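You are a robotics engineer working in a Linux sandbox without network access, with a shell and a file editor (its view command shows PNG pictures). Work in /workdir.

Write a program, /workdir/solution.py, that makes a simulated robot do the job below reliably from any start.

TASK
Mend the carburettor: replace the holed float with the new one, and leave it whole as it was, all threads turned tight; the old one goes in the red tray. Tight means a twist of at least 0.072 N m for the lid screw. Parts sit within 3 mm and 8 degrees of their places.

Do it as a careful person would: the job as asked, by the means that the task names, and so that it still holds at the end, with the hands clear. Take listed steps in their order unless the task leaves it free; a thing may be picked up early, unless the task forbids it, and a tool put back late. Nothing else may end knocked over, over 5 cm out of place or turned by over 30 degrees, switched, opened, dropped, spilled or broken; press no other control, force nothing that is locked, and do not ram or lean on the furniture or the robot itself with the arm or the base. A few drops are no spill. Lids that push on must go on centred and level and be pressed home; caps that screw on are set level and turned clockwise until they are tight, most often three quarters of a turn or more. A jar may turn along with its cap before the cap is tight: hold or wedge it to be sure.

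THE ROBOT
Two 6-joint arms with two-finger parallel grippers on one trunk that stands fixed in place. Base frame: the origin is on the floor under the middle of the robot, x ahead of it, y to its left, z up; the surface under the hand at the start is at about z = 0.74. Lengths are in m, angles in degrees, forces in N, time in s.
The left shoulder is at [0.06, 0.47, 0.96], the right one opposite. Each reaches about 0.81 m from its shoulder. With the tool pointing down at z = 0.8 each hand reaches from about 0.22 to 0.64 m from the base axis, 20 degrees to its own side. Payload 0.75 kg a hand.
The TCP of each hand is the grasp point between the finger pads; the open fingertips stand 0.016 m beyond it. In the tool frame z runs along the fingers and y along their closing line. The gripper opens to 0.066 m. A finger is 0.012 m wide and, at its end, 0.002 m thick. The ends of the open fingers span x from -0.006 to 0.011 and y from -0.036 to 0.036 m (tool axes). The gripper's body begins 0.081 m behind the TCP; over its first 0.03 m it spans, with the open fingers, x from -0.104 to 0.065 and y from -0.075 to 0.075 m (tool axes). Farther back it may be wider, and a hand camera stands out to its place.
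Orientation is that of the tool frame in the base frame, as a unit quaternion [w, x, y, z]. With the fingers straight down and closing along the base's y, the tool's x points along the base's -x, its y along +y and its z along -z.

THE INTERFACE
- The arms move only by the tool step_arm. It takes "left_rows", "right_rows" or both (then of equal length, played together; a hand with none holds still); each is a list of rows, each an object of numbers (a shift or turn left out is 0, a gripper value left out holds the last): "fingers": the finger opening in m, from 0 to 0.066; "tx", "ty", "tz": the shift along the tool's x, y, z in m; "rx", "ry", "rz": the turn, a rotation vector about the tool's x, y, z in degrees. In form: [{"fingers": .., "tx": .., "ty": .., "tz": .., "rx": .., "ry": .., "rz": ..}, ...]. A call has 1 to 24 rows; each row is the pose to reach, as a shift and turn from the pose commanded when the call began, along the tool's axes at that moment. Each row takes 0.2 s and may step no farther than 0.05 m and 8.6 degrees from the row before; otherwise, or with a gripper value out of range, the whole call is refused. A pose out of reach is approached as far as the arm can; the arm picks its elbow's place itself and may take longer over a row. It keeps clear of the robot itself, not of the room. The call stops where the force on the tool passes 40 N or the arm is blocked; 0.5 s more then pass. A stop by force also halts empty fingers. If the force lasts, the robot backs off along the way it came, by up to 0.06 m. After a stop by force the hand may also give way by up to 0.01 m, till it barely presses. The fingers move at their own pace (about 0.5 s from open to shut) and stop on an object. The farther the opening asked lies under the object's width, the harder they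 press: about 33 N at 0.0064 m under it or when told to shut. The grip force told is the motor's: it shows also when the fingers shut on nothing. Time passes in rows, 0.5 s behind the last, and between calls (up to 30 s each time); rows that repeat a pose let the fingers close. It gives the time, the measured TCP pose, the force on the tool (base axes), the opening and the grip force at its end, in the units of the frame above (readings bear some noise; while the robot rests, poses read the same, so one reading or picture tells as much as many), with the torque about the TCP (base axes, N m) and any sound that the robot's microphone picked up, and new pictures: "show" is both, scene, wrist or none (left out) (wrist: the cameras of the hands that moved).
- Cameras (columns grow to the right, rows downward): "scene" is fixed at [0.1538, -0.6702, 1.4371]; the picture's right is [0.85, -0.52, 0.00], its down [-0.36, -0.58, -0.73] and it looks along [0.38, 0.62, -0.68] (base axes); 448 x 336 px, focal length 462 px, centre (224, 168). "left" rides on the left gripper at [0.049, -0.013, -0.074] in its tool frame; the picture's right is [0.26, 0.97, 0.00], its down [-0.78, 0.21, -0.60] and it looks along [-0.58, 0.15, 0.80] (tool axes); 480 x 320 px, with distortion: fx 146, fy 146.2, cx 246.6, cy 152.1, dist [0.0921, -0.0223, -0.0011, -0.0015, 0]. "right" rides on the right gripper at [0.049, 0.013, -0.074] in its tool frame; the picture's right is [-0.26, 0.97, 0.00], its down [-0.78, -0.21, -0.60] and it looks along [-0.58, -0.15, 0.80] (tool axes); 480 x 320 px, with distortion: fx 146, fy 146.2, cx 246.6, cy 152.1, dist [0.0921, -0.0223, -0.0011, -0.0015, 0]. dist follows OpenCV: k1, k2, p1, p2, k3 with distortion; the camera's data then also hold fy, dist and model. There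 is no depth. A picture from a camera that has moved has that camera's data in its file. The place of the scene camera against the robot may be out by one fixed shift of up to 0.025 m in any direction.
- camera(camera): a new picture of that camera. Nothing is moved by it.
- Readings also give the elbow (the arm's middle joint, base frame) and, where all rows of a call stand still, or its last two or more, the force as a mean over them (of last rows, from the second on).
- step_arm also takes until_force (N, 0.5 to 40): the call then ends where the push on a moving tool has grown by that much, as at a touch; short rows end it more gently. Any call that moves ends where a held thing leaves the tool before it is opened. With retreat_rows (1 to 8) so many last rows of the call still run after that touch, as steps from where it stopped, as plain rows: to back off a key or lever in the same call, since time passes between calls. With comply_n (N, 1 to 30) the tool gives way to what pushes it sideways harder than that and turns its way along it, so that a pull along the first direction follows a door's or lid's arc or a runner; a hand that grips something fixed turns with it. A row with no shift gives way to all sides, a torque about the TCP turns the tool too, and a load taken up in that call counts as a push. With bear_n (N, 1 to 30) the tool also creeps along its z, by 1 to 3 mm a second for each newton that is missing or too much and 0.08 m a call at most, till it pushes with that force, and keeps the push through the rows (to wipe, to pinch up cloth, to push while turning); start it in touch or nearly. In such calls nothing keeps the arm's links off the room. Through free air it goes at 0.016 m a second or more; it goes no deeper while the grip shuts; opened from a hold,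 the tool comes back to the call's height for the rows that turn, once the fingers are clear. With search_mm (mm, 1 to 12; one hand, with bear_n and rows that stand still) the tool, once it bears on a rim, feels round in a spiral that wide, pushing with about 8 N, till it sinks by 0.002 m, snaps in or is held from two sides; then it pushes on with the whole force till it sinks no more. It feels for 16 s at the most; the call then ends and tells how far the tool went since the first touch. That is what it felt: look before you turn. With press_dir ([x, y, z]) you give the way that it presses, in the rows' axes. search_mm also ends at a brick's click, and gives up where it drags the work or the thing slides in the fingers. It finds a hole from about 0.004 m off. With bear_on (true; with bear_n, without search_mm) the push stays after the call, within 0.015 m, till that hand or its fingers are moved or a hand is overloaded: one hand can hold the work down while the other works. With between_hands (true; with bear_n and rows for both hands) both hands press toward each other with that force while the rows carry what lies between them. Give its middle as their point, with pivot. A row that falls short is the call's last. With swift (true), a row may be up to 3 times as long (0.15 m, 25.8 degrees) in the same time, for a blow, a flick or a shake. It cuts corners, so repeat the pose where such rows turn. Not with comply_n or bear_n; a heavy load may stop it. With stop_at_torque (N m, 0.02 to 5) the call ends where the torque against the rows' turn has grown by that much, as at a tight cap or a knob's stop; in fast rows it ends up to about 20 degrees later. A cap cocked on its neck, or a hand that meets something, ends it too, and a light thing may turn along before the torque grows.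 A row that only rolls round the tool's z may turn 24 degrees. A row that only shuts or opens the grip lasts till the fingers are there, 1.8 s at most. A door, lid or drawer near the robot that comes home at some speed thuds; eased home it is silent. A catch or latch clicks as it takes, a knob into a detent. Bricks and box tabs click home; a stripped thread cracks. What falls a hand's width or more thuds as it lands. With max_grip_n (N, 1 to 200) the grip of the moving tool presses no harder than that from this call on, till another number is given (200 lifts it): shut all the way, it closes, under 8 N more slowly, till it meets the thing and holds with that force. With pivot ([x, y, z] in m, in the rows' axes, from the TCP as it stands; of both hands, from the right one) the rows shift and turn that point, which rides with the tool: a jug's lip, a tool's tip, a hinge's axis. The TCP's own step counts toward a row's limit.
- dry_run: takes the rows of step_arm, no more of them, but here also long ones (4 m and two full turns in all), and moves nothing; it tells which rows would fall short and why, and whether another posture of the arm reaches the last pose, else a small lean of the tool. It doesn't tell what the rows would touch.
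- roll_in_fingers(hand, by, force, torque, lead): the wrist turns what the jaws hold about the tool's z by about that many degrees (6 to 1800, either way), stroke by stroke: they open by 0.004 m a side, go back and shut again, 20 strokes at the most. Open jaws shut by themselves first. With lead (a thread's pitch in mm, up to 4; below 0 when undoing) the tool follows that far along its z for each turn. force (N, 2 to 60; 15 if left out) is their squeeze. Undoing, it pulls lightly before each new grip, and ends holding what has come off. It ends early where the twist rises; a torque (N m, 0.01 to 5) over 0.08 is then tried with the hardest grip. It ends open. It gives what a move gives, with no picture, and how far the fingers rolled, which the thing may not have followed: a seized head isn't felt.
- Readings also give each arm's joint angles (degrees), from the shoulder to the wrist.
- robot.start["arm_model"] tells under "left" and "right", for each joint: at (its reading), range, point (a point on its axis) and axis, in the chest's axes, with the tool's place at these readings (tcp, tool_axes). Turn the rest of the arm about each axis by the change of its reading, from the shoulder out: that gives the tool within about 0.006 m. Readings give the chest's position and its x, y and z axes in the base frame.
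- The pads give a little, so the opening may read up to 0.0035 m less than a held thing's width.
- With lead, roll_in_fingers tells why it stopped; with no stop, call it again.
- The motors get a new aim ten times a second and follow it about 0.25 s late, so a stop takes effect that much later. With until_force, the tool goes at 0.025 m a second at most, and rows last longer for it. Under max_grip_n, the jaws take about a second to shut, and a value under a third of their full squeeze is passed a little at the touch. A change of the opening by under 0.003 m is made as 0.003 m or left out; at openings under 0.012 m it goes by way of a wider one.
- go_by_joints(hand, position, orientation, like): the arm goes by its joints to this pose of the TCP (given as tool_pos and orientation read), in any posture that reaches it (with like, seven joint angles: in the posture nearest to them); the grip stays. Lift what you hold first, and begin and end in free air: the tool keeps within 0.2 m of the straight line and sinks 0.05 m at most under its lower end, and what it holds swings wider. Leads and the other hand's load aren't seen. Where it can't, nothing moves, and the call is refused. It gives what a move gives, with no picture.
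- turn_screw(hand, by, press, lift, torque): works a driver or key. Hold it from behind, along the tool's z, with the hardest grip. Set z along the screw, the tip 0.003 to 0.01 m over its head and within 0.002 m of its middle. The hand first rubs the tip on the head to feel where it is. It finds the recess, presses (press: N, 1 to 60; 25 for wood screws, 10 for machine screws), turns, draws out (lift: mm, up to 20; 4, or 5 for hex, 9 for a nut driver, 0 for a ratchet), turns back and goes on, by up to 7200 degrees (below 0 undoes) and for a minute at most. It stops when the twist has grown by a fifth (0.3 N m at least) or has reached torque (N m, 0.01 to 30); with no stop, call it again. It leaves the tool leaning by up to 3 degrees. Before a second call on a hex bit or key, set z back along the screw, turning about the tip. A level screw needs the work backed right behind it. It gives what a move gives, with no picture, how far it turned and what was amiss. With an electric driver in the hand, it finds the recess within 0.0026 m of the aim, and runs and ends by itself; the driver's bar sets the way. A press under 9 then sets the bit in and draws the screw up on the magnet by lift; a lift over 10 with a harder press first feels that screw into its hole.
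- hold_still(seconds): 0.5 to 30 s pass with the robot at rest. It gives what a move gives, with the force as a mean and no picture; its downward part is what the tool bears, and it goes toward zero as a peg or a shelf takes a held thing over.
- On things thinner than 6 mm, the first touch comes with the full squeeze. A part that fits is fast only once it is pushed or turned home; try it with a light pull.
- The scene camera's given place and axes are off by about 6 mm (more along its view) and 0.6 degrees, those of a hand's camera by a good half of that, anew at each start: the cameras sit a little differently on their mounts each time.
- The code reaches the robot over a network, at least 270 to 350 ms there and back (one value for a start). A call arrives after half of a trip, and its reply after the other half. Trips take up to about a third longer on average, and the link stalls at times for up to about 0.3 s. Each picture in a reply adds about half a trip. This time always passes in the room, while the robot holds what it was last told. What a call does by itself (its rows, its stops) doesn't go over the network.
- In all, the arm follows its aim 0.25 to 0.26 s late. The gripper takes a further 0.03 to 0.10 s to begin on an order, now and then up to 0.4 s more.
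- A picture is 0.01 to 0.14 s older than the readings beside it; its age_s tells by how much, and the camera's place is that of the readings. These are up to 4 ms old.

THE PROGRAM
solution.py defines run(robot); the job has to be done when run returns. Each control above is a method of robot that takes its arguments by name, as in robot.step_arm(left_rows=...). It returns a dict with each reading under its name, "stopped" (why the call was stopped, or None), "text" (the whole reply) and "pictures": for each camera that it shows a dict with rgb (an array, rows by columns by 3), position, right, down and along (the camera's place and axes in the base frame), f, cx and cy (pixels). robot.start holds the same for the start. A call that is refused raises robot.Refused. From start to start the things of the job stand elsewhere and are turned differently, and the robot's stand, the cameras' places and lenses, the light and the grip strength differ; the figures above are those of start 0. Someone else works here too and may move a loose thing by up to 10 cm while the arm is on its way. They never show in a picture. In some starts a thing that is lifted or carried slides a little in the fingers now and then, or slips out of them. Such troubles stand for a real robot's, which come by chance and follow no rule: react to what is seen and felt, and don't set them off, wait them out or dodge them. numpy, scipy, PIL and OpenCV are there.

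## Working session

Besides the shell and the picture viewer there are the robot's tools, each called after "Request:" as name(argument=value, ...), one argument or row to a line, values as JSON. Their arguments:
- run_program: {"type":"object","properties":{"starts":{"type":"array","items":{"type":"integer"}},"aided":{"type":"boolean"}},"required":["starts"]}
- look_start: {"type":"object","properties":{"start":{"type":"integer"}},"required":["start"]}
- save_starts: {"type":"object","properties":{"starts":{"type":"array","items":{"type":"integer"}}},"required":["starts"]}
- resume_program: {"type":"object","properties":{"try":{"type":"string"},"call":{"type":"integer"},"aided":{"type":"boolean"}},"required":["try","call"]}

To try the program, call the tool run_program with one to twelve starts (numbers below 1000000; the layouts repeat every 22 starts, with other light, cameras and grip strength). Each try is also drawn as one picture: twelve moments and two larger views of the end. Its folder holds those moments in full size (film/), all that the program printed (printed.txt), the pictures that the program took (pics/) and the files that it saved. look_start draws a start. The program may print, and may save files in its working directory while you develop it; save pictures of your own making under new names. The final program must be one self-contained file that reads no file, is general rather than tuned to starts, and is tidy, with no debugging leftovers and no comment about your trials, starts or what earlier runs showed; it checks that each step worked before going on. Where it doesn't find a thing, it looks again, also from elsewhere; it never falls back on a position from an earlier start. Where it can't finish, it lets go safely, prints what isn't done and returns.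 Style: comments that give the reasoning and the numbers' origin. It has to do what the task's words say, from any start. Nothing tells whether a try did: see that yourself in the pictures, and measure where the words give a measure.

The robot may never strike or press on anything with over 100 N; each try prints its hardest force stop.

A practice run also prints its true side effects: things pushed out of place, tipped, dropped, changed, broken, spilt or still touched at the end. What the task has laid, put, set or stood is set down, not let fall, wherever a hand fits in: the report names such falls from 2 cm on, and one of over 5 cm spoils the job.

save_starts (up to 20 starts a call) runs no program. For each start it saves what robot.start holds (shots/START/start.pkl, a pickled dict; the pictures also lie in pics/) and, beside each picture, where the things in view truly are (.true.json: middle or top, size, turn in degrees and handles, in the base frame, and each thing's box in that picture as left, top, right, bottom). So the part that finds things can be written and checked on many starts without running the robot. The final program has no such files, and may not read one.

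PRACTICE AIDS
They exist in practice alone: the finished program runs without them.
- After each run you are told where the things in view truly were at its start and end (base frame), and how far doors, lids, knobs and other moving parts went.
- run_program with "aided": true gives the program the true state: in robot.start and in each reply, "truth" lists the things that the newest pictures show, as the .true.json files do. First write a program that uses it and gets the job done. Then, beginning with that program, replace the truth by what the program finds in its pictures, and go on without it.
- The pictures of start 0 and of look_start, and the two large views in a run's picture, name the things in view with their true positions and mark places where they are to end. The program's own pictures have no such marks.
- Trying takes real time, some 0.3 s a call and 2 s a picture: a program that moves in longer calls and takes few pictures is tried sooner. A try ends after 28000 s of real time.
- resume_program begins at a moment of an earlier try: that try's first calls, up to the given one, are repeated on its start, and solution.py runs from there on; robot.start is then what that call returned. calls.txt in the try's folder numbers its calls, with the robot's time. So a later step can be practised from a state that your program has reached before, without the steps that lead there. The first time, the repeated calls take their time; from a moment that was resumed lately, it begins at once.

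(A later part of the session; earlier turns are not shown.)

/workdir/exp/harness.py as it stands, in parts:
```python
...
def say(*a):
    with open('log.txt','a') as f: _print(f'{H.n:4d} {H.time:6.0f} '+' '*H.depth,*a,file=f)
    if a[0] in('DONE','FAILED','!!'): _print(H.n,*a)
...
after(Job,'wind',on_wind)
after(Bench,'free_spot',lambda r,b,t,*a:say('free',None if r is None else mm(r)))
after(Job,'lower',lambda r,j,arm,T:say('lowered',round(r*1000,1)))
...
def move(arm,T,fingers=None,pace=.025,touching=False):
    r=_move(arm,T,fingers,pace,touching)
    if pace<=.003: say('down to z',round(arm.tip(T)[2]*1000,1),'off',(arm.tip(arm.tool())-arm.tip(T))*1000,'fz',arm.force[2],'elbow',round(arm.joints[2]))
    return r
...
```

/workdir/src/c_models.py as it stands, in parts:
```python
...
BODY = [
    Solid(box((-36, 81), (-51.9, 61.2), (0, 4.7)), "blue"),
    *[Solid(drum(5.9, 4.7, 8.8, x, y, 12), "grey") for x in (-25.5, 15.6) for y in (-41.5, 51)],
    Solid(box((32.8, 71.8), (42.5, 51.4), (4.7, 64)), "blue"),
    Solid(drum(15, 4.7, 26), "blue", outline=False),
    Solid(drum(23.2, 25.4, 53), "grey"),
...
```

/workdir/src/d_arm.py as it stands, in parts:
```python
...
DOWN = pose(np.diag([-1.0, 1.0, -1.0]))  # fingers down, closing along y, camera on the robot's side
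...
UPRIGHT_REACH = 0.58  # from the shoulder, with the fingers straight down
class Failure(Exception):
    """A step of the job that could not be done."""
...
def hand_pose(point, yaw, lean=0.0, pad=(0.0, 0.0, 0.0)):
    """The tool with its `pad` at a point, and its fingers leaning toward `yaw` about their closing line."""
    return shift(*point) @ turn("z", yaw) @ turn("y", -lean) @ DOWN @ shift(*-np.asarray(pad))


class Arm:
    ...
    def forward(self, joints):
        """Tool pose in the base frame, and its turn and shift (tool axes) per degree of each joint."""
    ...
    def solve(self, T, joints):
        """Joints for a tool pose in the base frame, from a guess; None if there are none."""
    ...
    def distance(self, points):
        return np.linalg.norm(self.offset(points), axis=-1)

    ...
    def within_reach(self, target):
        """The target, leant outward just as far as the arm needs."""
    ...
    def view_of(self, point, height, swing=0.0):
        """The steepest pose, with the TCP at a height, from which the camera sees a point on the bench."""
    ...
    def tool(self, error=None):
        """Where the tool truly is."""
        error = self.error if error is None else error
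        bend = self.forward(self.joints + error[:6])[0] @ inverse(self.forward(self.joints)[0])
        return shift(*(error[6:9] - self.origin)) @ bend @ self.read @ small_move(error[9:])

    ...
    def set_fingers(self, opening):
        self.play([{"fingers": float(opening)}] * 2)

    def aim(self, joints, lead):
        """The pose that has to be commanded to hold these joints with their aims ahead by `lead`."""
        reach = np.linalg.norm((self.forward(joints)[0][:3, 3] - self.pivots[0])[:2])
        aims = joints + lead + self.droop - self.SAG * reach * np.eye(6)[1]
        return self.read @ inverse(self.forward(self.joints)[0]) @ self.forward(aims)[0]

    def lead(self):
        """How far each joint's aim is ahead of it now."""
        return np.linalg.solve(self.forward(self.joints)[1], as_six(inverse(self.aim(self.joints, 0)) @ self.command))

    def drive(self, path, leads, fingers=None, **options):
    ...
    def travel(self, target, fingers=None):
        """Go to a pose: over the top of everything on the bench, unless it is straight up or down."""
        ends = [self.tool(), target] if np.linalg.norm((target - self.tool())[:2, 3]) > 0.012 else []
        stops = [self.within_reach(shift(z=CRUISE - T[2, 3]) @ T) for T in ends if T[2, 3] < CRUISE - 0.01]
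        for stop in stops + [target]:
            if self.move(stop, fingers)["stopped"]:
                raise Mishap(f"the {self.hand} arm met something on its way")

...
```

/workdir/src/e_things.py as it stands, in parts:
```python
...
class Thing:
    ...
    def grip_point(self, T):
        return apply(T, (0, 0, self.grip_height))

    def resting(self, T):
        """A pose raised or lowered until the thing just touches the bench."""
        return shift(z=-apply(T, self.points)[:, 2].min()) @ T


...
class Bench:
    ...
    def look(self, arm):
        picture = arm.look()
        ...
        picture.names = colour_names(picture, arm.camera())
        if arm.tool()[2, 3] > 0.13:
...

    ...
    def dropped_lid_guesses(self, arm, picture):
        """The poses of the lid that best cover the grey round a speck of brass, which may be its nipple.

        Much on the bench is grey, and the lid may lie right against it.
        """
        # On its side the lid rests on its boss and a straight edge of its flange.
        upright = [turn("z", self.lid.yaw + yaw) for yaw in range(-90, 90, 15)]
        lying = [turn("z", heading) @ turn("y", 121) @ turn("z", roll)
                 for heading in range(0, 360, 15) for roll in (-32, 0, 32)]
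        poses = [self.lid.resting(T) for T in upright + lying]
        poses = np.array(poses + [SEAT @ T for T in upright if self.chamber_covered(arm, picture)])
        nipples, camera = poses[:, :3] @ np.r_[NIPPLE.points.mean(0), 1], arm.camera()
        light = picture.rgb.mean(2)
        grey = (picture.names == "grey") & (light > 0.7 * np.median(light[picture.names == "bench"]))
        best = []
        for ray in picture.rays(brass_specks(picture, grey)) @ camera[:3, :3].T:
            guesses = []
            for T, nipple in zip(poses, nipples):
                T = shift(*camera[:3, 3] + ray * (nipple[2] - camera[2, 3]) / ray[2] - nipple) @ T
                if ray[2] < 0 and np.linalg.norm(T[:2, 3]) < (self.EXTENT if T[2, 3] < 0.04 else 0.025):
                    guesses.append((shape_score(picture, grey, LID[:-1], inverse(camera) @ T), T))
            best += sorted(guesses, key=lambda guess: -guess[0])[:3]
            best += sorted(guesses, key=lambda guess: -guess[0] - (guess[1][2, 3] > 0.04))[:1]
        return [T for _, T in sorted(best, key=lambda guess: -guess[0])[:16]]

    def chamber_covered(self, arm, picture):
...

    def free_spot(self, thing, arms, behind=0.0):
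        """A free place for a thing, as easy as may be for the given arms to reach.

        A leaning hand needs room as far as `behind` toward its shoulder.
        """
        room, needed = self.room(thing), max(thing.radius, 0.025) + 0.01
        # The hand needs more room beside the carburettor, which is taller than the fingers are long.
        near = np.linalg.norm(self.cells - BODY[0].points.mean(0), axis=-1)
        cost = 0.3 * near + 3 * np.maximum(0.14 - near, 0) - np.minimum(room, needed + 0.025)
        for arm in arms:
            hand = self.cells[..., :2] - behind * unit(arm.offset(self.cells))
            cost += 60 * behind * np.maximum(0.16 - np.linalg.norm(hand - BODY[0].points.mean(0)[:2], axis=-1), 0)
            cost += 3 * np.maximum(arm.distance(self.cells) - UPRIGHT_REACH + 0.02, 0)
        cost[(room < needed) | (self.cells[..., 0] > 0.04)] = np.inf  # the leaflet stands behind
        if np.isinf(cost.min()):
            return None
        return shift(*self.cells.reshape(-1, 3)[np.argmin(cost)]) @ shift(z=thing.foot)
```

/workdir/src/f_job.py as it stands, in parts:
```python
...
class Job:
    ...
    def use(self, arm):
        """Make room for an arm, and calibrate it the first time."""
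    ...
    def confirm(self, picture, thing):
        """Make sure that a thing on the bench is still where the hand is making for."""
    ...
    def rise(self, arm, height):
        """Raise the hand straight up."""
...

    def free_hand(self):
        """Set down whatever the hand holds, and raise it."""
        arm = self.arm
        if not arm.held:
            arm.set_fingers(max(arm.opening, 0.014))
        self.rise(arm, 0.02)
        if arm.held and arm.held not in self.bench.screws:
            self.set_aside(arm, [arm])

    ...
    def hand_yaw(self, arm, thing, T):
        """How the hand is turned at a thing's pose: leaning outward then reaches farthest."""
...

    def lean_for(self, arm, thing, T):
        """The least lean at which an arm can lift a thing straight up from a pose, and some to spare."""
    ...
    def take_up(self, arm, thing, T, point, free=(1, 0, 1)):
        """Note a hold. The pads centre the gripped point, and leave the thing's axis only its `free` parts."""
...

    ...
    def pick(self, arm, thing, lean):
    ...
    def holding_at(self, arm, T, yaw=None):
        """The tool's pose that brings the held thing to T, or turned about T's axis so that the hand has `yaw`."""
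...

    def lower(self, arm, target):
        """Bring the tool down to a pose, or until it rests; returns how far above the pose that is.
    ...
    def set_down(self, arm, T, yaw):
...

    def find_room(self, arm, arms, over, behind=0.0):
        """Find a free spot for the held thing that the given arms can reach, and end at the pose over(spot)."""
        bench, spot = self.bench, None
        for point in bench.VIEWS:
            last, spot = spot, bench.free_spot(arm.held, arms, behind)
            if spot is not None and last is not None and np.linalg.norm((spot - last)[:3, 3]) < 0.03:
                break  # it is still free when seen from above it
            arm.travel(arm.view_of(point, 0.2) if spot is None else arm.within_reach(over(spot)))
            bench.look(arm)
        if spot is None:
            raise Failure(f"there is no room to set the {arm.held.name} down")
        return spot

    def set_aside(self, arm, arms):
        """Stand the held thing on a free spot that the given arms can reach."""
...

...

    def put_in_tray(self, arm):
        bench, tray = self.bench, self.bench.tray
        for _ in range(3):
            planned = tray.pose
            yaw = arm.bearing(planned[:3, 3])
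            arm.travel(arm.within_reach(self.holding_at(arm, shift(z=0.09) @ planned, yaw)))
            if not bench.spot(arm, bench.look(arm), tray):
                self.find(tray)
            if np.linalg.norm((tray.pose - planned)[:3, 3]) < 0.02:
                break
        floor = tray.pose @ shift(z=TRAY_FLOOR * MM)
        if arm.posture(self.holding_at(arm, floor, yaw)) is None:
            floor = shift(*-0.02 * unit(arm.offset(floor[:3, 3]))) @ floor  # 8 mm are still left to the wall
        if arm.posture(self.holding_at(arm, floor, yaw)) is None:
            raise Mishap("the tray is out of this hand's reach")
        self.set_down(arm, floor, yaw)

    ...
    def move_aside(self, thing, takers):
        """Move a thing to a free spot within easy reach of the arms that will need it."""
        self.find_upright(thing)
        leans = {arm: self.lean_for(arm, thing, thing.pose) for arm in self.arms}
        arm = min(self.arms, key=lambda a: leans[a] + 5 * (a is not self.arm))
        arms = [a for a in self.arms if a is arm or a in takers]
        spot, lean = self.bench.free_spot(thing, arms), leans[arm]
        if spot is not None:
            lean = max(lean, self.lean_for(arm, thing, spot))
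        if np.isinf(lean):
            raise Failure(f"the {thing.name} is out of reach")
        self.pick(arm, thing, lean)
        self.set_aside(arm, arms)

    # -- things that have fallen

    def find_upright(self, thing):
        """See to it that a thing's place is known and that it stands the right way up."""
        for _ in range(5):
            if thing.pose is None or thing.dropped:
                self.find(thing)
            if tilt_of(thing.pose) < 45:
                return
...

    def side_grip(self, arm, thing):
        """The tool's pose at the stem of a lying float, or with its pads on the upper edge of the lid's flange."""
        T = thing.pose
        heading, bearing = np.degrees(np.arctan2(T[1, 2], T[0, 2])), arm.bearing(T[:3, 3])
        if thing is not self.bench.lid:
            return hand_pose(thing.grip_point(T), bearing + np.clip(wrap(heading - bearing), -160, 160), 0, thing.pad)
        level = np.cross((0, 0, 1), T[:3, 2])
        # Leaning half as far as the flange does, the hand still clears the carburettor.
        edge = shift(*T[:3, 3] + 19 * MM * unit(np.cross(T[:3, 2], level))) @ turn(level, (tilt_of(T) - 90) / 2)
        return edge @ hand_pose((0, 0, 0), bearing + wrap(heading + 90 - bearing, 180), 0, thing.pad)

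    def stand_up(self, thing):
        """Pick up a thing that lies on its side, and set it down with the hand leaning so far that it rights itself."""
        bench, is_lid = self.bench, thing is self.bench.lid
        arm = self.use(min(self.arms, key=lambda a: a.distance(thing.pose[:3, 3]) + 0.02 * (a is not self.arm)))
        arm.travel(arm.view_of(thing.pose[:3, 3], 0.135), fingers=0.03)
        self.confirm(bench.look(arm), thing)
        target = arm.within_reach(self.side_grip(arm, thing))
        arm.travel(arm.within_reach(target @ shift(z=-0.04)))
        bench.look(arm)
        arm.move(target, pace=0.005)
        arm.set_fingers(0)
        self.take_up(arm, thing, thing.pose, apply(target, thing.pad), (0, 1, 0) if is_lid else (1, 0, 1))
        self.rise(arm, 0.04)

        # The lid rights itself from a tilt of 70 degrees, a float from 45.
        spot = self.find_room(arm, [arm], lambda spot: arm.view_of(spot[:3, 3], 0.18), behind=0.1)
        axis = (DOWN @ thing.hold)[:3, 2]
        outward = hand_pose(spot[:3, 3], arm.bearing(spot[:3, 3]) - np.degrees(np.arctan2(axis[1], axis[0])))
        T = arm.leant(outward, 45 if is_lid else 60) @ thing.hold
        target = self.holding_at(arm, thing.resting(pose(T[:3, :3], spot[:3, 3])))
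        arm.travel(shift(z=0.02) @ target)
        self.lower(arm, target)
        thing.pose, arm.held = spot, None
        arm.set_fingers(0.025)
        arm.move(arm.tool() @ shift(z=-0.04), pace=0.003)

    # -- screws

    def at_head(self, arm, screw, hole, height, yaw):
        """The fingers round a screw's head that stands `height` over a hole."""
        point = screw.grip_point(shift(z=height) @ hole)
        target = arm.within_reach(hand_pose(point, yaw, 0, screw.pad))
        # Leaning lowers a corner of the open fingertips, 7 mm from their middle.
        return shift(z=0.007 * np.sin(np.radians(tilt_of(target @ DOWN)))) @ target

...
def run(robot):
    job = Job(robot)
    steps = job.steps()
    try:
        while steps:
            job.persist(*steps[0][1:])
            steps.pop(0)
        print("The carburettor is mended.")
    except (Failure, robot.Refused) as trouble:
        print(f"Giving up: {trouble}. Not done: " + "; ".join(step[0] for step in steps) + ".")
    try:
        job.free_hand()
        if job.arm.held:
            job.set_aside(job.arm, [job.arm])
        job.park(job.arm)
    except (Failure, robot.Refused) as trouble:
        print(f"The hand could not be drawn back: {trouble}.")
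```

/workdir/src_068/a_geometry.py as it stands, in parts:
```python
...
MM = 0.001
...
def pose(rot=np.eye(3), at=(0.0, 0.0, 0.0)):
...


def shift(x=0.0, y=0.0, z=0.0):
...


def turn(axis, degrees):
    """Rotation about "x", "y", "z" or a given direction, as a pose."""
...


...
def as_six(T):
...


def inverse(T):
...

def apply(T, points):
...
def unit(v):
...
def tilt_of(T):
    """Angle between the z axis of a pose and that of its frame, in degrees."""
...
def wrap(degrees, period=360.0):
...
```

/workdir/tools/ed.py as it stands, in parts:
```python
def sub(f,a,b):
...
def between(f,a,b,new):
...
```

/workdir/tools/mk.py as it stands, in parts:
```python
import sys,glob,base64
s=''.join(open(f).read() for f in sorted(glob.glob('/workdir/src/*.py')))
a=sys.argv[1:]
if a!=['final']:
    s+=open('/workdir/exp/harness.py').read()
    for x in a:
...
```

```bash
cd /workdir && cat > /tmp/e8.py <<'E'
from ed import *
T='src/e_things.py'; J='src/f_job.py'
sub(T,'''[:3]
            best += sorted(guesses, key=lambda guess: -guess[0] - (guess[1][2, 3] > 0.04))[:1]
''','''[:4]
''')
between(T,'''    def free_spot(self''',None,'''    def free_spot(self, thing, arms, lean=0.0, hand=(0.0, 0.0, 0.0)):
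        """A free place for a thing, as easy as may be for the given arms to reach.

        The first arm sets it down, leaning outward by `lean`, with its gripper's body `hand` away from the place.
        """
        room, needed = self.room(thing), max(thing.radius, 0.025) + 0.01
        near, hand_near = (np.linalg.norm(self.cells + way - BODY[0].points.mean(0), axis=-1) for way in (0, hand))
        # The hand needs more room beside the carburettor, which is taller than the fingers are long.
        cost = 0.3 * near + 3 * np.maximum(0.14 - np.minimum(near, hand_near), 0) - np.minimum(room, needed + 0.025)
        cost += sum(3 * np.maximum(arm.distance(self.cells) - UPRIGHT_REACH + 0.02, 0) for arm in arms)
        # Nearer than this, the leaning hand would come in line with the forearm, where the wrist cannot steer.
        cost += 9 * np.maximum(0.3 + 0.0085 * lean - arms[0].distance(self.cells), 0)
        cost[(room < needed) | (self.cells[..., 0] > 0.04)] = np.inf  # the leaflet stands behind
        if np.isinf(cost.min()):
            return None
        return shift(*self.cells.reshape(-1, 3)[np.argmin(cost)]) @ shift(z=thing.foot)
''')
between(J,'''    def find_room(self''','''    def put_in_tray''','''    def set_aside(self, arm, takers=()):
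        """Stand the held thing on a free spot, within easy reach of the arms that will need it."""
        bench, thing, spot = self.bench, arm.held, None
        for point in bench.VIEWS:
            last, spot = spot, bench.free_spot(thing, [arm, *takers], min(tilt_of(DOWN @ thing.hold), self.STEEPEST))
            if spot is None:
                arm.travel(arm.view_of(point, 0.2))
            elif last is not None and np.linalg.norm((spot - last)[:3, 3]) < 0.03:
                break  # it is still free when seen from above it
            else:
                above = self.holding_at(arm, shift(z=0.115) @ spot, self.hand_yaw(arm, thing, spot))
                arm.travel(arm.within_reach(above))
            bench.look(arm)
        else:
            raise Failure(f"there is no room to set the {thing.name} down")
        self.set_down(arm, spot, self.hand_yaw(arm, thing, spot))

''')
s=open('/workdir/'+J).read().replace('set_aside(arm, [arm])','set_aside(arm)').replace('set_aside(job.arm, [job.arm])','set_aside(job.arm)'); open('/workdir/'+J,'w').write(s)
between(J,'''        arms = [a for a in self.arms if a is arm or a in takers]''','''    # -- things that have fallen''','''        if np.isinf(leans[arm]):
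            raise Failure(f"the {thing.name} is out of reach")
        spot = self.bench.free_spot(thing, [arm, *takers], leans[arm])
        lean = leans[arm] if spot is None else np.clip(self.lean_for(arm, thing, spot), leans[arm], self.STEEPEST)
        self.pick(arm, thing, lean)
        self.set_aside(arm, takers)

''')
between(J,'''    def side_grip(self''','''    # -- screws''','''    def side_grip(self, arm, thing):
        """The tool's pose at the stem of a lying float, or with its pads on the upper edge of the lid's flange."""
        T = thing.pose
        heading, bearing = np.degrees(np.arctan2(T[1, 2], T[0, 2])), arm.bearing(T[:3, 3])
        place = shift(*thing.grip_point(T))
        if thing is self.bench.lid:
            # Leaning half as far as the flange does, the hand still clears the carburettor.
            level = np.cross((0, 0, 1), T[:3, 2])
            place = shift(*T[:3, 3] + 19 * MM * unit(np.cross(T[:3, 2], level))) @ turn(level, (tilt_of(T) - 90) / 2)
            heading -= 90 * arm.side
        return place @ hand_pose((0, 0, 0), bearing + np.clip(wrap(heading - bearing), -155, 155), 0, thing.pad)

    def stand_up(self, thing):
        """Pick up a thing that lies on its side, and set it down with the hand leaning so far that it rights itself."""
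        bench, is_lid = self.bench, thing is self.bench.lid
        arm = self.use(min(self.arms, key=lambda a: a.distance(thing.pose[:3, 3]) + 0.02 * (a is not self.arm)))
        arm.travel(arm.view_of(thing.pose[:3, 3], 0.135), fingers=0.03)
        self.confirm(bench.look(arm), thing)
        # It will lean crosswise to the arm, where the wrist steers best, with its body toward the robot's middle.
        across = arm.bearing((0, 0)) + 90 * arm.side
        spot = bench.free_spot(thing, [arm], hand=apply(turn("z", across), (-0.1, 0, 0)))
        if spot is None:
            raise Failure(f"there is no room to stand the {thing.name} up")

        target = arm.within_reach(self.side_grip(arm, thing))
        arm.travel(arm.within_reach(target @ shift(z=-0.04)))
        bench.look(arm)
        arm.move(target, pace=0.005)
        arm.set_fingers(0)
        self.take_up(arm, thing, thing.pose, apply(target, thing.pad), (0, 1, 0) if is_lid else (1, 0, 1))
        self.rise(arm, 0.04)

        # The lid rights itself from a tilt of 70 degrees, a float from 45.
        x, y, _ = (DOWN @ thing.hold)[:3, 2]
        lean = turn("z", across) @ turn("y", -40 if is_lid else -60) @ turn("z", -np.degrees(np.arctan2(y, x)))
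        target = arm.within_reach(self.holding_at(arm, thing.resting(pose((lean @ DOWN @ thing.hold)[:3, :3], spot[:3, 3]))))
        arm.travel(shift(z=0.02) @ target)
        self.lower(arm, target)
        thing.pose, arm.held = spot, None
        arm.set_fingers(0.025)
        arm.move(arm.within_reach(arm.tool() @ shift(z=-0.04)), pace=0.003)

''')
sub('src/d_arm.py','''        return np.linalg.solve(self.forward(self.joints)[1], as_six(inverse(self.aim(self.joints, 0)) @ self.command))
''','''        way = as_six(inverse(self.aim(self.joints, 0)) @ self.command)
        return np.clip(np.linalg.solve(self.forward(self.joints)[1], way), -8, 8)
''')
sub('exp/harness.py',"lambda r,b,t,*a:say('free'","lambda r,b,t,*a,**k:say('free'")
E
./py /tmp/e8.py; ./py tools/t13.py 2>&1 | sed 's/array//g; s/  */ /g'; python tools/mk.py runs/068_start2/cp03_214.st N0=214 'WHAT="lid"' LOST=0 SEED=1 ND=12 'RAD=(.004,.022)' 'CENTRE=(0,0,.064)' LEAN=5 drop
```

```text
068_start2/p0254 vis (([ 3., -115., 14.]), 121) False
068_start41/p0280 vis (([ 0., 0., 81.]), 0) False
146 visible 51 found ok 49 wrong 0 time 0.648099757220647 rms [1.1 1.2 0.7]
```

Request:
resume_program(
  try="068_start2",
  call=214,
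  aided=true,
)

```text
start 2: the program ran to its end; ended at 910 s after 153 calls; force stops 0; side effects: none; picture: runs/075_start2/film.png
truly, at the start (base frame, m): new float middle [0.559, 0.199, 0.766], turned 70.0 degrees; float chamber lid middle [0.483, 0.06, 0.821], turned -90.0 degrees; red tray top [0.344, 0.134, 0.744], turned 107.0 degrees; cross screwdriver middle [0.376, -0.065, 0.755], turned 58.0 degrees; red tray middle [0.344, 0.134, 0.751], turned -73.0 degrees; finned head middle [0.398, -0.3, 0.755], turned -90.0 degrees
truly, at the end (base frame, m): new float middle [0.559, 0.199, 0.766], turned 70.0 degrees; float chamber lid middle [0.336, 0.157, 0.765], turned -132.0 degrees; lid screw middle [0.435, 0.192, 0.748], turned -109.0 degrees; holed float middle [0.483, 0.058, 0.795], turned -92.0 degrees; red tray top [0.342, 0.138, 0.744], turned 108.0 degrees; new barrel middle [0.556, -0.315, 0.778], turned -90.0 degrees; finned head middle [0.398, -0.3, 0.755], turned -90.0 degrees; black plug cap middle [0.568, -0.425, 0.761], turned -90.0 degrees; new piston middle [0.483, -0.425, 0.762], turned -90.0 degrees; cross screwdriver middle [0.376, -0.066, 0.755], turned 56.0 degrees; screw block middle [0.638, 0.016, 0.746], turned -97.0 degrees; brass washer middle [0.378, -0.41, 0.757], turned -90.0 degrees; brass washer middle [0.378, -0.457, 0.757], turned -90.0 degrees; head nut middle [0.326, -0.41, 0.754], turned -90.0 degrees; red tray middle [0.342, 0.138, 0.751], turned -72.0 degrees; carburettor leaflet middle [0.788, 0.045, 0.873], turned -91.0 degrees
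229 fell [(array([-99., -13.,  14.]), 121)]
276 !! None stopped in row 4 (left hand): the held thing left the tool; the commanded pose is now the measured one
276 Trying again: the lid slipped out of the fingers.
304 fell [(array([-147.,   97.,   25.]), 0)]
367 FAILED Failure('the lid is nowhere to be seen')
```

```bash
cd /workdir && wc -l src/*.py && cat runs/075_start2/log.txt | tail -80
```

```text
   66 src/a_geometry.py
  315 src/b_vision.py
  173 src/c_models.py
  336 src/d_arm.py
  336 src/e_things.py
  615 src/f_job.py
 1841 total
 306    754   spot False lid
 308    758   look r [-38.7  20.  201.9] yaw 56 lean 30.2 106/115 True corr [-0.1  0.3  0.3] 0.2
 308    758   spot False lid
 310    763   look r [  18.8 -172.   198.2] yaw 40 lean 5.8 54/57 True corr [-0.1 -0.1 -0.1] 0.1
 310    763   spot False lid
 312    768   look r [-130.5  -25.3  198. ] yaw 61 lean 6.1 70/72 True corr [-0.  0. -0.] 0.0
 312    768   spot False lid
 314    772   look r [ 16.2 -11.4 202.6] yaw 51 lean 36.0 63/64 True corr [0.1 0.1 0.3] 0.1
 314    772   spot False lid
 316    776   look r [  63.7 -141.9  199.4] yaw 40 lean 17.9 110/111 True corr [ 0.1  0.1 -0.4] 0.2
 316    776   spot False lid
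 318    781   look r [-153.4   53.6  198.7] yaw 66 lean 26.7 164/180 True corr [-0.   0.8  0.5] 0.1
 318    781   spot False lid
 320    787   look r [ -95.7 -209.9  196.6] yaw 46 lean 0.1 8/8 False corr [0. 0. 0.] 0.0
 320    787   spot False lid
 322    792   look r [-54.3  58.  203.3] yaw 59 lean 41.9 56/67 True corr [0.2 0.  0.1] 0.1
 322    792   spot False lid
 324    797   look r [  63.1 -268.3  196.9] yaw 29 lean 0.2 59/60 True corr [-0.  -0.2  0. ] 0.1
 324    797   spot False lid
 324    797  > park right
 325    803  > search left lid
 327    808   look l [ -3.4  23.6 202.7] yaw -44 lean 6.3 136/149 True corr [ 0.1  0.2 -0.2] 0.1
 327    808   spot False lid
 329    812   look l [ 30.6 139.  200.1] yaw -33 lean 0.1 72/99 True corr [ 0.1  0.2 -0.2] 0.2
 329    812   spot False lid
 331    816   look l [-13.9 -70.6 205.3] yaw -52 lean 24.1 82/84 True corr [ 0.1 -0.1 -0. ] 0.1
 331    816   spot False lid
 333    821   look l [-115.6    4.6  197.6] yaw -55 lean 0.2 79/87 True corr [ 0.1  0.3 -0.1] 0.1
 333    821   spot False lid
 335    826   look l [ 91.6 145.  200.2] yaw -29 lean 8.7 85/98 True corr [ 0.1 -0.1 -0.1] 0.0
 335    826   spot False lid
 337    830   look l [ 57.4 -18.9 203.6] yaw -44 lean 24.3 31/33 True corr [ 0.2 -0.   0.1] 0.1
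 337    830   spot False lid
 339    835   look l [-108.6  169.1  197. ] yaw -40 lean 0.0 14/16 False corr [0. 0. 0.] 0.0
 339    835   spot False lid
 341    841   look l [-114.9 -136.2  203.1] yaw -62 lean 17.9 105/107 True corr [ 0.1 -0.2  0.3] 0.2
 341    841   spot False lid
 343    847   look l [ 47.  250.  194.5] yaw -21 lean 0.6 92/124 True corr [ 0.1 -0.1 -0. ] 0.1
 343    847   spot False lid
 345    853   look l [ -14.2 -126.9  204.6] yaw -54 lean 36.2 0/0 False corr [0. 0. 0.] 0.0
 345    853   spot False lid
 345    853  > park left
 347    862  > search right lid
 349    867   look r [-33.5 -66.  200.4] yaw 51 lean 17.7 125/127 True corr [0.1 0.  0.2] 0.1
 349    867   spot False lid
 351    871   look r [-38.5  17.7 202.8] yaw 56 lean 29.8 111/116 True corr [-0.2  0.   0.3] 0.1
 351    871   spot False lid
 353    875   look r [  20.1 -171.7  198.9] yaw 40 lean 6.4 64/64 True corr [-0.2 -0.  -0.1] 0.1
 353    875   spot False lid
 355    880   look r [-130.8  -25.7  196.8] yaw 61 lean 5.5 68/68 True corr [-0.1 -0.  -0. ] 0.0
 355    880   spot False lid
 357    884   look r [ 16.9 -10.2 204.3] yaw 50 lean 36.4 63/63 True corr [-0.2  0.1  0.1] 0.1
 357    884   spot False lid
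 359    888   look r [  63.8 -142.3  198.2] yaw 40 lean 18.2 107/109 True corr [ 0.2  0.1 -0.3] 0.1
 359    888   spot False lid
 361    893   look r [-153.5   51.6  196.8] yaw 66 lean 26.3 167/185 True corr [-0.1  0.1  0.4] 0.1
 361    893   spot False lid
 363    899   look r [ -96.2 -210.   195.8] yaw 46 lean 0.3 8/8 False corr [0. 0. 0.] 0.0
 363    899   spot False lid
 365    904   look r [-55.7  57.6 202.4] yaw 59 lean 41.9 65/71 True corr [0.2 0.2 0.2] 0.2
 365    904   spot False lid
 367    910   look r [  62.1 -269.3  196.9] yaw 29 lean 0.3 57/57 True corr [-0.1 -0.1  0. ] 0.1
 367    910   spot False lid
 367    910  FAILED Failure('the lid is nowhere to be seen')
 367    910  Traceback (most recent call last):
  File "solution.py", line 2013, in run
    try: job.persist(get)
         ~~~~~~~~~~~^^^^^
  File "solution.py", line 1327, in persist
    return step(*arguments)
  File "solution.py", line 2008, in get
    job.find_upright(th)
    ~~~~~~~~~~~~~~~~^^^^
  File "solution.py", line 1525, in find_upright
    self.find(thing)
    ~~~~~~~~~^^^^^^^
  File "solution.py", line 1312, in find
    raise Failure(f"the {thing.name} is nowhere to be seen")
<run_path>.Failure: the lid is nowhere to be seen
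```

```bash
cd /workdir && cat src/a_geometry.py src/b_vision.py
```

```text
import copy
import itertools

import cv2
import numpy as np
from scipy.spatial import ConvexHull
from scipy.spatial.transform import Rotation

MM = 0.001


# ------------------------------------------------------------------ geometry

def pose(rot=np.eye(3), at=(0.0, 0.0, 0.0)):
    T = np.eye(4)
    T[:3, :3], T[:3, 3] = rot, at
    return T


def shift(x=0.0, y=0.0, z=0.0):
    return pose(at=(x, y, z))


def turn(axis, degrees):
    """Rotation about "x", "y", "z" or a given direction, as a pose."""
    axis = np.eye(3)["xyz".index(axis)] if isinstance(axis, str) else unit(axis)
    return pose(Rotation.from_rotvec(axis * np.radians(degrees)).as_matrix())


def small_move(six):
    """Pose from a rotation vector (radians) and a shift."""
    return pose(Rotation.from_rotvec(six[:3]).as_matrix(), six[3:])


def as_six(T):
    return np.r_[Rotation.from_matrix(T[:3, :3]).as_rotvec(), T[:3, 3]]


def inverse(T):
    return pose(T[:3, :3].T, -T[:3, :3].T @ T[:3, 3])


def apply(T, points):
    return np.asarray(points, float) @ T[:3, :3].T + T[:3, 3]


def unit(v):
    v = np.asarray(v, float)
    return v / np.maximum(np.linalg.norm(v, axis=-1, keepdims=True), 1e-12)


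def angle_of(T):
    return float(np.degrees(np.linalg.norm(as_six(T)[:3])))


def tilt_of(T):
    """Angle between the z axis of a pose and that of its frame, in degrees."""
    return float(np.degrees(np.arccos(np.clip(T[2, 2], -1, 1))))


def yaw_of(T):
    return float(np.degrees(np.arctan2(T[1, 0] - T[0, 1], T[0, 0] + T[1, 1])))


def wrap(degrees, period=360.0):
    return (degrees + period / 2) % period - period / 2


# ------------------------------------------------------------------ pictures

# Typical colours as (log red/green, log blue/green). Only differences between
# them are used, so brightness and a camera's colour cast drop out.
CHROMA = {
    "bench": (-0.17, -0.12), "blue": (-0.25, 0.30), "grey": (0.0, 0.03),
    "brass": (0.20, -0.85), "red": (1.00, -0.10), "wood": (0.17, -0.22),
}


def chroma(rgb):
    logs = np.log(rgb + 10.0)  # the offset keeps the grain of dark pixels small
    return np.stack([logs[..., 0] - logs[..., 1], logs[..., 2] - logs[..., 1]], -1)


class Picture:
    """One picture with its lens, and the camera's place by the readings."""

    def __init__(self, data):
        self.rgb = np.asarray(data["rgb"], np.float32)
        self.focal = np.array([data["f"], data.get("fy", data["f"])], float)
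        self.centre = np.array([data["cx"], data["cy"]], float)
        self.dist = np.array(data.get("dist", np.zeros(5)), float)
        self.size = np.array(self.rgb.shape[1::-1])
        u, _, vt = np.linalg.svd(np.stack([data["right"], data["down"], data["along"]], 1))
        self.read = pose(u @ vt, data["position"])

    def project(self, points):
        """Pixels of points given in the camera's frame."""
        depth = np.maximum(points[..., 2], 1e-4)
        x, y = points[..., 0] / depth, points[..., 1] / depth
        k1, k2, p1, p2, k3 = self.dist
        r2 = np.minimum(x * x + y * y, 4.0)  # the lens formula folds back beyond
        gain = 1 + r2 * (k1 + r2 * (k2 + r2 * k3))
        bent = [x * gain + 2 * p1 * x * y + p2 * (r2 + 2 * x * x),
                y * gain + 2 * p2 * x * y + p1 * (r2 + 2 * y * y)]
        return np.stack(bent, -1) * self.focal + self.centre

    def rays(self, pixels):
        """Directions (with z = 1) of pixels in the camera's frame."""
        pixels = np.asarray(pixels, float)
        rays = np.concatenate([(pixels - self.centre) / self.focal, np.ones(pixels.shape[:-1] + (1,))], -1)
        for _ in range(8):
            rays[..., :2] += 0.9 * (pixels - self.project(rays)) / self.focal
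        return rays

    def shows(self, pixels, margin=3):
        return np.all((pixels > margin) & (pixels < self.size - 1 - margin), -1)

    def sample(self, pixels, image=None):
        """Values at a two-dimensional array of pixels."""
        pixels = pixels.astype(np.float32)
        image = self.rgb if image is None else image
        return cv2.remap(image, pixels[..., 0], pixels[..., 1], cv2.INTER_LINEAR,
                         borderMode=cv2.BORDER_REPLICATE)

    def profiles(self, pixels, normals, offsets):
        """Colours across an edge, averaged over three pixels along it."""
        line = pixels[:, None] + normals[:, None] * offsets[None, :, None]
        along = (normals[:, ::-1] * (1, -1))[:, None]
        return sum(self.sample(line + k * along) for k in (-1, 0, 1)) / 3


class Solid:
    """A convex piece of a thing, in the thing's frame.

    Its colour is a key of CHROMA, or None where it only hides what is behind.
    """

    def __init__(self, points, colour=None, outline=True):
        self.points = np.asarray(points, float) * MM
        self.colour = colour
        self.outline = outline and colour is not None
        self.planes = np.unique(ConvexHull(self.points).equations.round(7), axis=0)

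    def depth(self, origin, rays):
        """How far along each ray the solid begins; infinite where it is missed."""
        slope = rays @ self.planes[:, :3].T
        room = -(self.planes[:, :3] @ origin + self.planes[:, 3])
        reach = room / np.where(np.abs(slope) < 1e-12, 1e-12, slope)
        enter = np.where(slope < 0, reach, 0.0).max(1)
        leave = np.where(slope >= 0, reach, np.inf).min(1)
        return np.where(enter < leave, enter, np.inf)


def ring(radius, z, x=0.0, y=0.0, sides=32, phase=0.0):
    a = np.radians(phase) + np.arange(sides) * 2 * np.pi / sides
    return np.c_[x + radius * np.cos(a), y + radius * np.sin(a), np.full(sides, float(z))]


def drum(radius, low, high, x=0.0, y=0.0, sides=32, phase=0.0):
    return np.vstack([ring(radius, z, x, y, sides, phase) for z in (low, high)])


def box(xs, ys, zs):
    return np.array([(x, y, z) for x in xs for y in ys for z in zs], float)


def first_hits(rays, solids):
    """Index of the solid that each ray meets first, or -1. Solids: (solid, pose in camera)."""
    depths = [solid.depth(inverse(T)[:3, 3], rays @ T[:3, :3]) for solid, T in solids]
    return np.where(np.isfinite(np.min(depths, 0)), np.argmin(depths, 0), -1), np.min(depths, 0)


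def silhouette(picture, solid, T, spacing):
    """Samples on the outline of a solid at pose T: corner pairs, shares between them, normals."""
    points = apply(T, solid.points)
    if points[:, 2].min() < 0.005:
        return np.zeros((0, 2), int), np.zeros(0), np.zeros((0, 2))
    flat = points[:, :2] / points[:, 2:]
    hull = ConvexHull(flat).vertices
    pairs = np.c_[hull, np.roll(hull, -1)]
    lengths = np.linalg.norm(flat[pairs[:, 1]] - flat[pairs[:, 0]], axis=1) * picture.focal[0]
    ends = np.cumsum(lengths)
    at = np.linspace(0, ends[-1], int(np.clip(ends[-1] / spacing, 12, 400)), endpoint=False) + 1e-6
    side = np.searchsorted(ends, at)
    pairs, share = pairs[side], 1 - (ends[side] - at) / lengths[side]
    a, b = points[pairs[:, 0]], points[pairs[:, 1]]
    spot = a + (b - a) * share[:, None]
    along = unit(picture.project(spot + 1e-5 * unit(b - a)) - picture.project(spot))
    return pairs, share, along[:, ::-1] * (1, -1)


def on_solid(solid, pairs, share):
    a, b = solid.points[pairs[:, 0]], solid.points[pairs[:, 1]]
    return a + (b - a) * share[:, None]


def peak_offsets(curves, index, step):
    """Where between the samples the peak at each index lies, by a parabola."""
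    rows = np.arange(len(index))
    a, b, c = curves[rows, index - 1], curves[rows, index], curves[rows, index + 1]
    return step * np.clip(0.5 * (a - c) / np.minimum(a - 2 * b + c, -1e-9), -1, 1)


def find_edges(picture, pixels, normals, contrast, reach):
    """Offsets along the normals to where the colour changes by about `contrast`.

    Chroma picks the right edge, since shadows and highlights hardly show in it.
    Blur biases chroma toward the darker side, so the exact place is then taken
    from the plain colours, which blur mixes evenly.
    """
    offsets = np.arange(-reach - 4, reach + 4.01, 0.5)
    colours = picture.profiles(pixels, normals, offsets)
    size = np.linalg.norm(contrast, axis=1)
    inner = (chroma(colours) * (contrast / size[:, None] ** 2)[:, None]).sum(2)
    inner = cv2.blur(inner, (3, 1))
    drop = np.zeros_like(inner)
    drop[:, 3:-3] = inner[:, :-6] - inner[:, 6:]
    liking = np.where(np.abs(offsets) <= reach, 1 - 0.4 * (offsets / reach) ** 2, 0)
    index = np.argmax(np.maximum(drop, 0) * liking + 1e-9 * liking, 1)
    rows = np.arange(len(index))
    found = drop[rows, index] > 0.22
    step = unit(colours[rows, index - 4] - colours[rows, index + 4])
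    mixed = (colours * step[:, None]).sum(2)
    fall = np.zeros_like(mixed)
    fall[:, 2:-2] = mixed[:, :-4] - mixed[:, 4:]
    near = np.abs(offsets[None] - offsets[index][:, None]) <= 1.01
    index = np.argmax(np.where(near, fall, -np.inf), 1)
    return offsets[index] + peak_offsets(fall, index, 0.5), found


def outline_points(picture, solids, count, reach, spacing=3.0):
    """Match the outlines of the first `count` solids with edges in the picture.

    Only stretches count that are in sight and stand against another colour.
    Returns, for each such sample, its solid, corner pair and share, the pixel
    of the matching edge, the normal there, and whether an edge was found.
    """
    parts = []
    for k, (solid, T) in enumerate(solids[:count]):
        if solid.outline:
            pairs, share, normals = silhouette(picture, solid, T, spacing)
            parts.append((np.full(len(share), k), pairs, share, normals, apply(T, on_solid(solid, pairs, share))))
    owner, pairs, share, normals, points = (np.concatenate(column) for column in zip(*parts))
    pixels = picture.project(points)
    colours = np.array([CHROMA.get(solid.colour, (np.nan, np.nan)) for solid, _ in solids] + [CHROMA["bench"]])
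    good = picture.shows(pixels, 5)
    if good.any():
        inside, _ = first_hits(picture.rays(pixels - 0.7 * normals), solids)
        deeper, _ = first_hits(picture.rays(pixels - 2.0 * normals), solids)
        outside, behind = first_hits(picture.rays(pixels + 0.7 * normals), solids)
        farther, _ = first_hits(picture.rays(pixels + 2.5 * normals), solids)
        contrast = colours[owner] - colours[outside]
        good &= (inside == owner) & (behind > points[:, 2] - 0.002) & (np.linalg.norm(contrast, axis=1) > 0.1)
        good &= np.all(colours[deeper] == colours[owner], 1) & np.all(colours[farther] == colours[outside], 1)
    owner, pairs, share, normals, pixels = (a[good] for a in (owner, pairs, share, normals, pixels))
    if not good.any():
        return owner, pairs, share, pixels, normals, np.zeros(0, bool)
    offsets, found = find_edges(picture, pixels, normals, contrast[good], reach)
    return owner, pairs, share, pixels + normals * offsets[:, None], normals, found


class Fit:
    """Outcome of laying a model on a picture."""

    def __init__(self, values, information, pull, matched, seen):
        self.values = values            # the fitted unknowns
        self.information = information  # what the edges alone tell of them ...
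        self.pull = pull                # ... as normal equations about `values`
        self.matched = matched          # outline samples with an edge within a pixel
        self.seen = seen                # outline samples in sight
        self.share = matched / max(seen, 1)


def robust_steps(misses, values, prior, scale, steps=4):
    """Gauss-Newton steps on pixel misses, with Cauchy weights against wrong matches."""
    for _ in range(steps):
        miss = misses(values)
        slopes = np.array([(misses(values + 1e-6 * e) - miss) / 1e-6 for e in np.eye(len(values))]).T
        # Neighbouring samples err alike, so about four of them count as one.
        weighted = slopes.T / (4 * (scale ** 2 + miss ** 2))
        information, pull = weighted @ slopes, -weighted @ miss
        step = np.linalg.solve(information + prior, pull - prior @ values)
        values = values + step
    return values, information, pull - information @ step


def fit_model(picture, solids, place, spread, others=(), reaches=(4, 3, 2), spacing=3.0):
    """Fit the unknowns of place(unknowns), the pose of `solids` in the camera's frame.

    The unknowns are expected about zero with covariance (or deviations) `spread`.
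    `others` are solids with known poses that hide the model or stand behind it.
    """
    spread = np.asarray(spread, float)
    prior = np.linalg.inv(spread if spread.ndim == 2 else np.diag(spread ** 2))
    values = np.zeros(len(prior))
    for reach in reaches:
        scene = [(solid, place(values)) for solid in solids] + list(others)
        owner, pairs, share, edges, normals, found = outline_points(picture, scene, len(solids), reach, spacing)
        if found.sum() < 5:
            return Fit(values, np.zeros_like(prior), np.zeros_like(values), 0, len(found))
        points = np.zeros((len(owner), 3))
        for k in set(owner):
            points[owner == k] = on_solid(solids[k], pairs[owner == k], share[owner == k])

        def misses(v):
            return ((picture.project(apply(place(v), points)) - edges) * normals).sum(1)[found]

        values, information, pull = robust_steps(misses, values, prior, max(0.4, reach / 5))
    return Fit(values, information, pull, int((np.abs(misses(values)) < 1).sum()), len(found))


def colour_names(picture, camera):
    """For each pixel, the key of CHROMA that it comes nearest to.

    The colour cast is taken from the bench, which fills most of the view under the camera.
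    """
    shades = chroma(cv2.GaussianBlur(picture.rgb, (0, 0), 0.7))
    steps = np.arange(-0.25, 0.25, 0.01)
    ground = np.stack(np.meshgrid(steps, steps, [0.0]), -1).reshape(-1, 3) + np.r_[camera[:2, 3], 0]
    pixels = picture.project(apply(inverse(camera), ground))
    samples = picture.sample(pixels[None], shades)[0][picture.shows(pixels)]
    samples = samples[samples.sum(1) < -0.08]  # greenish ones only
    bench = np.array(CHROMA["bench"])
    for radius in (0.2, 0.12, 0.07, 0.07):
        near = np.linalg.norm(samples - bench, axis=1) < radius
        if near.any():
            bench = np.median(samples[near], 0)
    palette = np.array(list(CHROMA.values())) - CHROMA["bench"] + bench
    return np.array(list(CHROMA))[np.argmin(np.linalg.norm(shades[:, :, None] - palette, axis=3), 2)]


def patches(picture, camera, mask, height, gap=1):
    """Lay each patch of a mask on a level plane: gives its pose (x along it), length and width.

    Patches less than `gap` pixels apart count as one.
    """
    mask = cv2.morphologyEx(mask.astype(np.uint8), cv2.MORPH_OPEN, np.ones((3, 3), np.uint8))
    count, index = cv2.connectedComponents(cv2.dilate(mask, np.ones((gap, gap), np.uint8)))
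    for k in range(1, count):
        rays = picture.rays(np.argwhere((index == k) & (mask > 0))[:, ::-1]) @ camera[:3, :3].T
        if len(rays) >= 15 and unit(rays)[:, 2].max() < -0.15:
            points = camera[:3, 3] + rays * (height - camera[2, 3]) / rays[:, 2:]
            (x, y), (length, width), yaw = cv2.minAreaRect(points[:, :2].astype(np.float32))
            if width > length:
                length, width, yaw = width, length, yaw + 90
            yield shift(x, y) @ turn("z", yaw), length, width


def brass_specks(picture, ground):
    """Pixels of the small spots that are most plainly yellower than what is round them, where that is partly `ground`."""
    yellow = chroma(cv2.GaussianBlur(picture.rgb, (0, 0), 0.7)) @ np.float32([1, -1])
    yellow = np.maximum(yellow, np.median(yellow))  # or else grey would count as yellow against blue
    speck = cv2.GaussianBlur(yellow, (0, 0), 1.5) - cv2.GaussianBlur(yellow, (0, 0), 5)
    peaks = (speck == cv2.dilate(speck, np.ones((9, 9)))) & (cv2.blur(np.float32(ground), (31, 31)) > 0.1)
    pixels = np.argwhere(peaks & (speck > 0.06))
    return pixels[np.argsort(-speck[tuple(pixels.T)])[:25], ::-1]


def shape_score(picture, mask, solids, T):
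    """How well solids at a pose in the camera's frame lie on a mask, with little of it round them."""
    hulls = [cv2.convexHull(np.int32(picture.project(apply(T, solid.points)).round())) for solid in solids]
    zones = np.zeros(mask.shape, np.uint8)
    cv2.polylines(zones, hulls, True, 1, thickness=7)
    for hull in hulls:
        cv2.fillConvexPoly(zones, hull, 2)
    outside, inside = (mask[zones == zone].sum() / max((zones == zone).sum(), 1) for zone in (1, 2))
    return inside - 0.7 * outside


def colour_share(picture, solids, count):
    """How much of what should be in sight of the first `count` solids has their colour."""
    points = np.vstack([apply(T, s.points.mean(0) + share * (s.points - s.points.mean(0)))
                        for s, T in solids[:count] for share in (0.4, 0.8)])
    pixels = picture.project(points)
    pixels = pixels[picture.shows(pixels) & (points[:, 2] > 0)]
    if len(pixels) == 0:
        return 0.0
    owner, _ = first_hits(picture.rays(pixels), solids)
    own = (owner >= 0) & (owner < count)
    columns, rows = pixels[own].round().astype(int).T
    return np.sum(picture.names[rows, columns] == [solids[k][0].colour for k in owner[own]]) / max(own.sum(), 1)
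```

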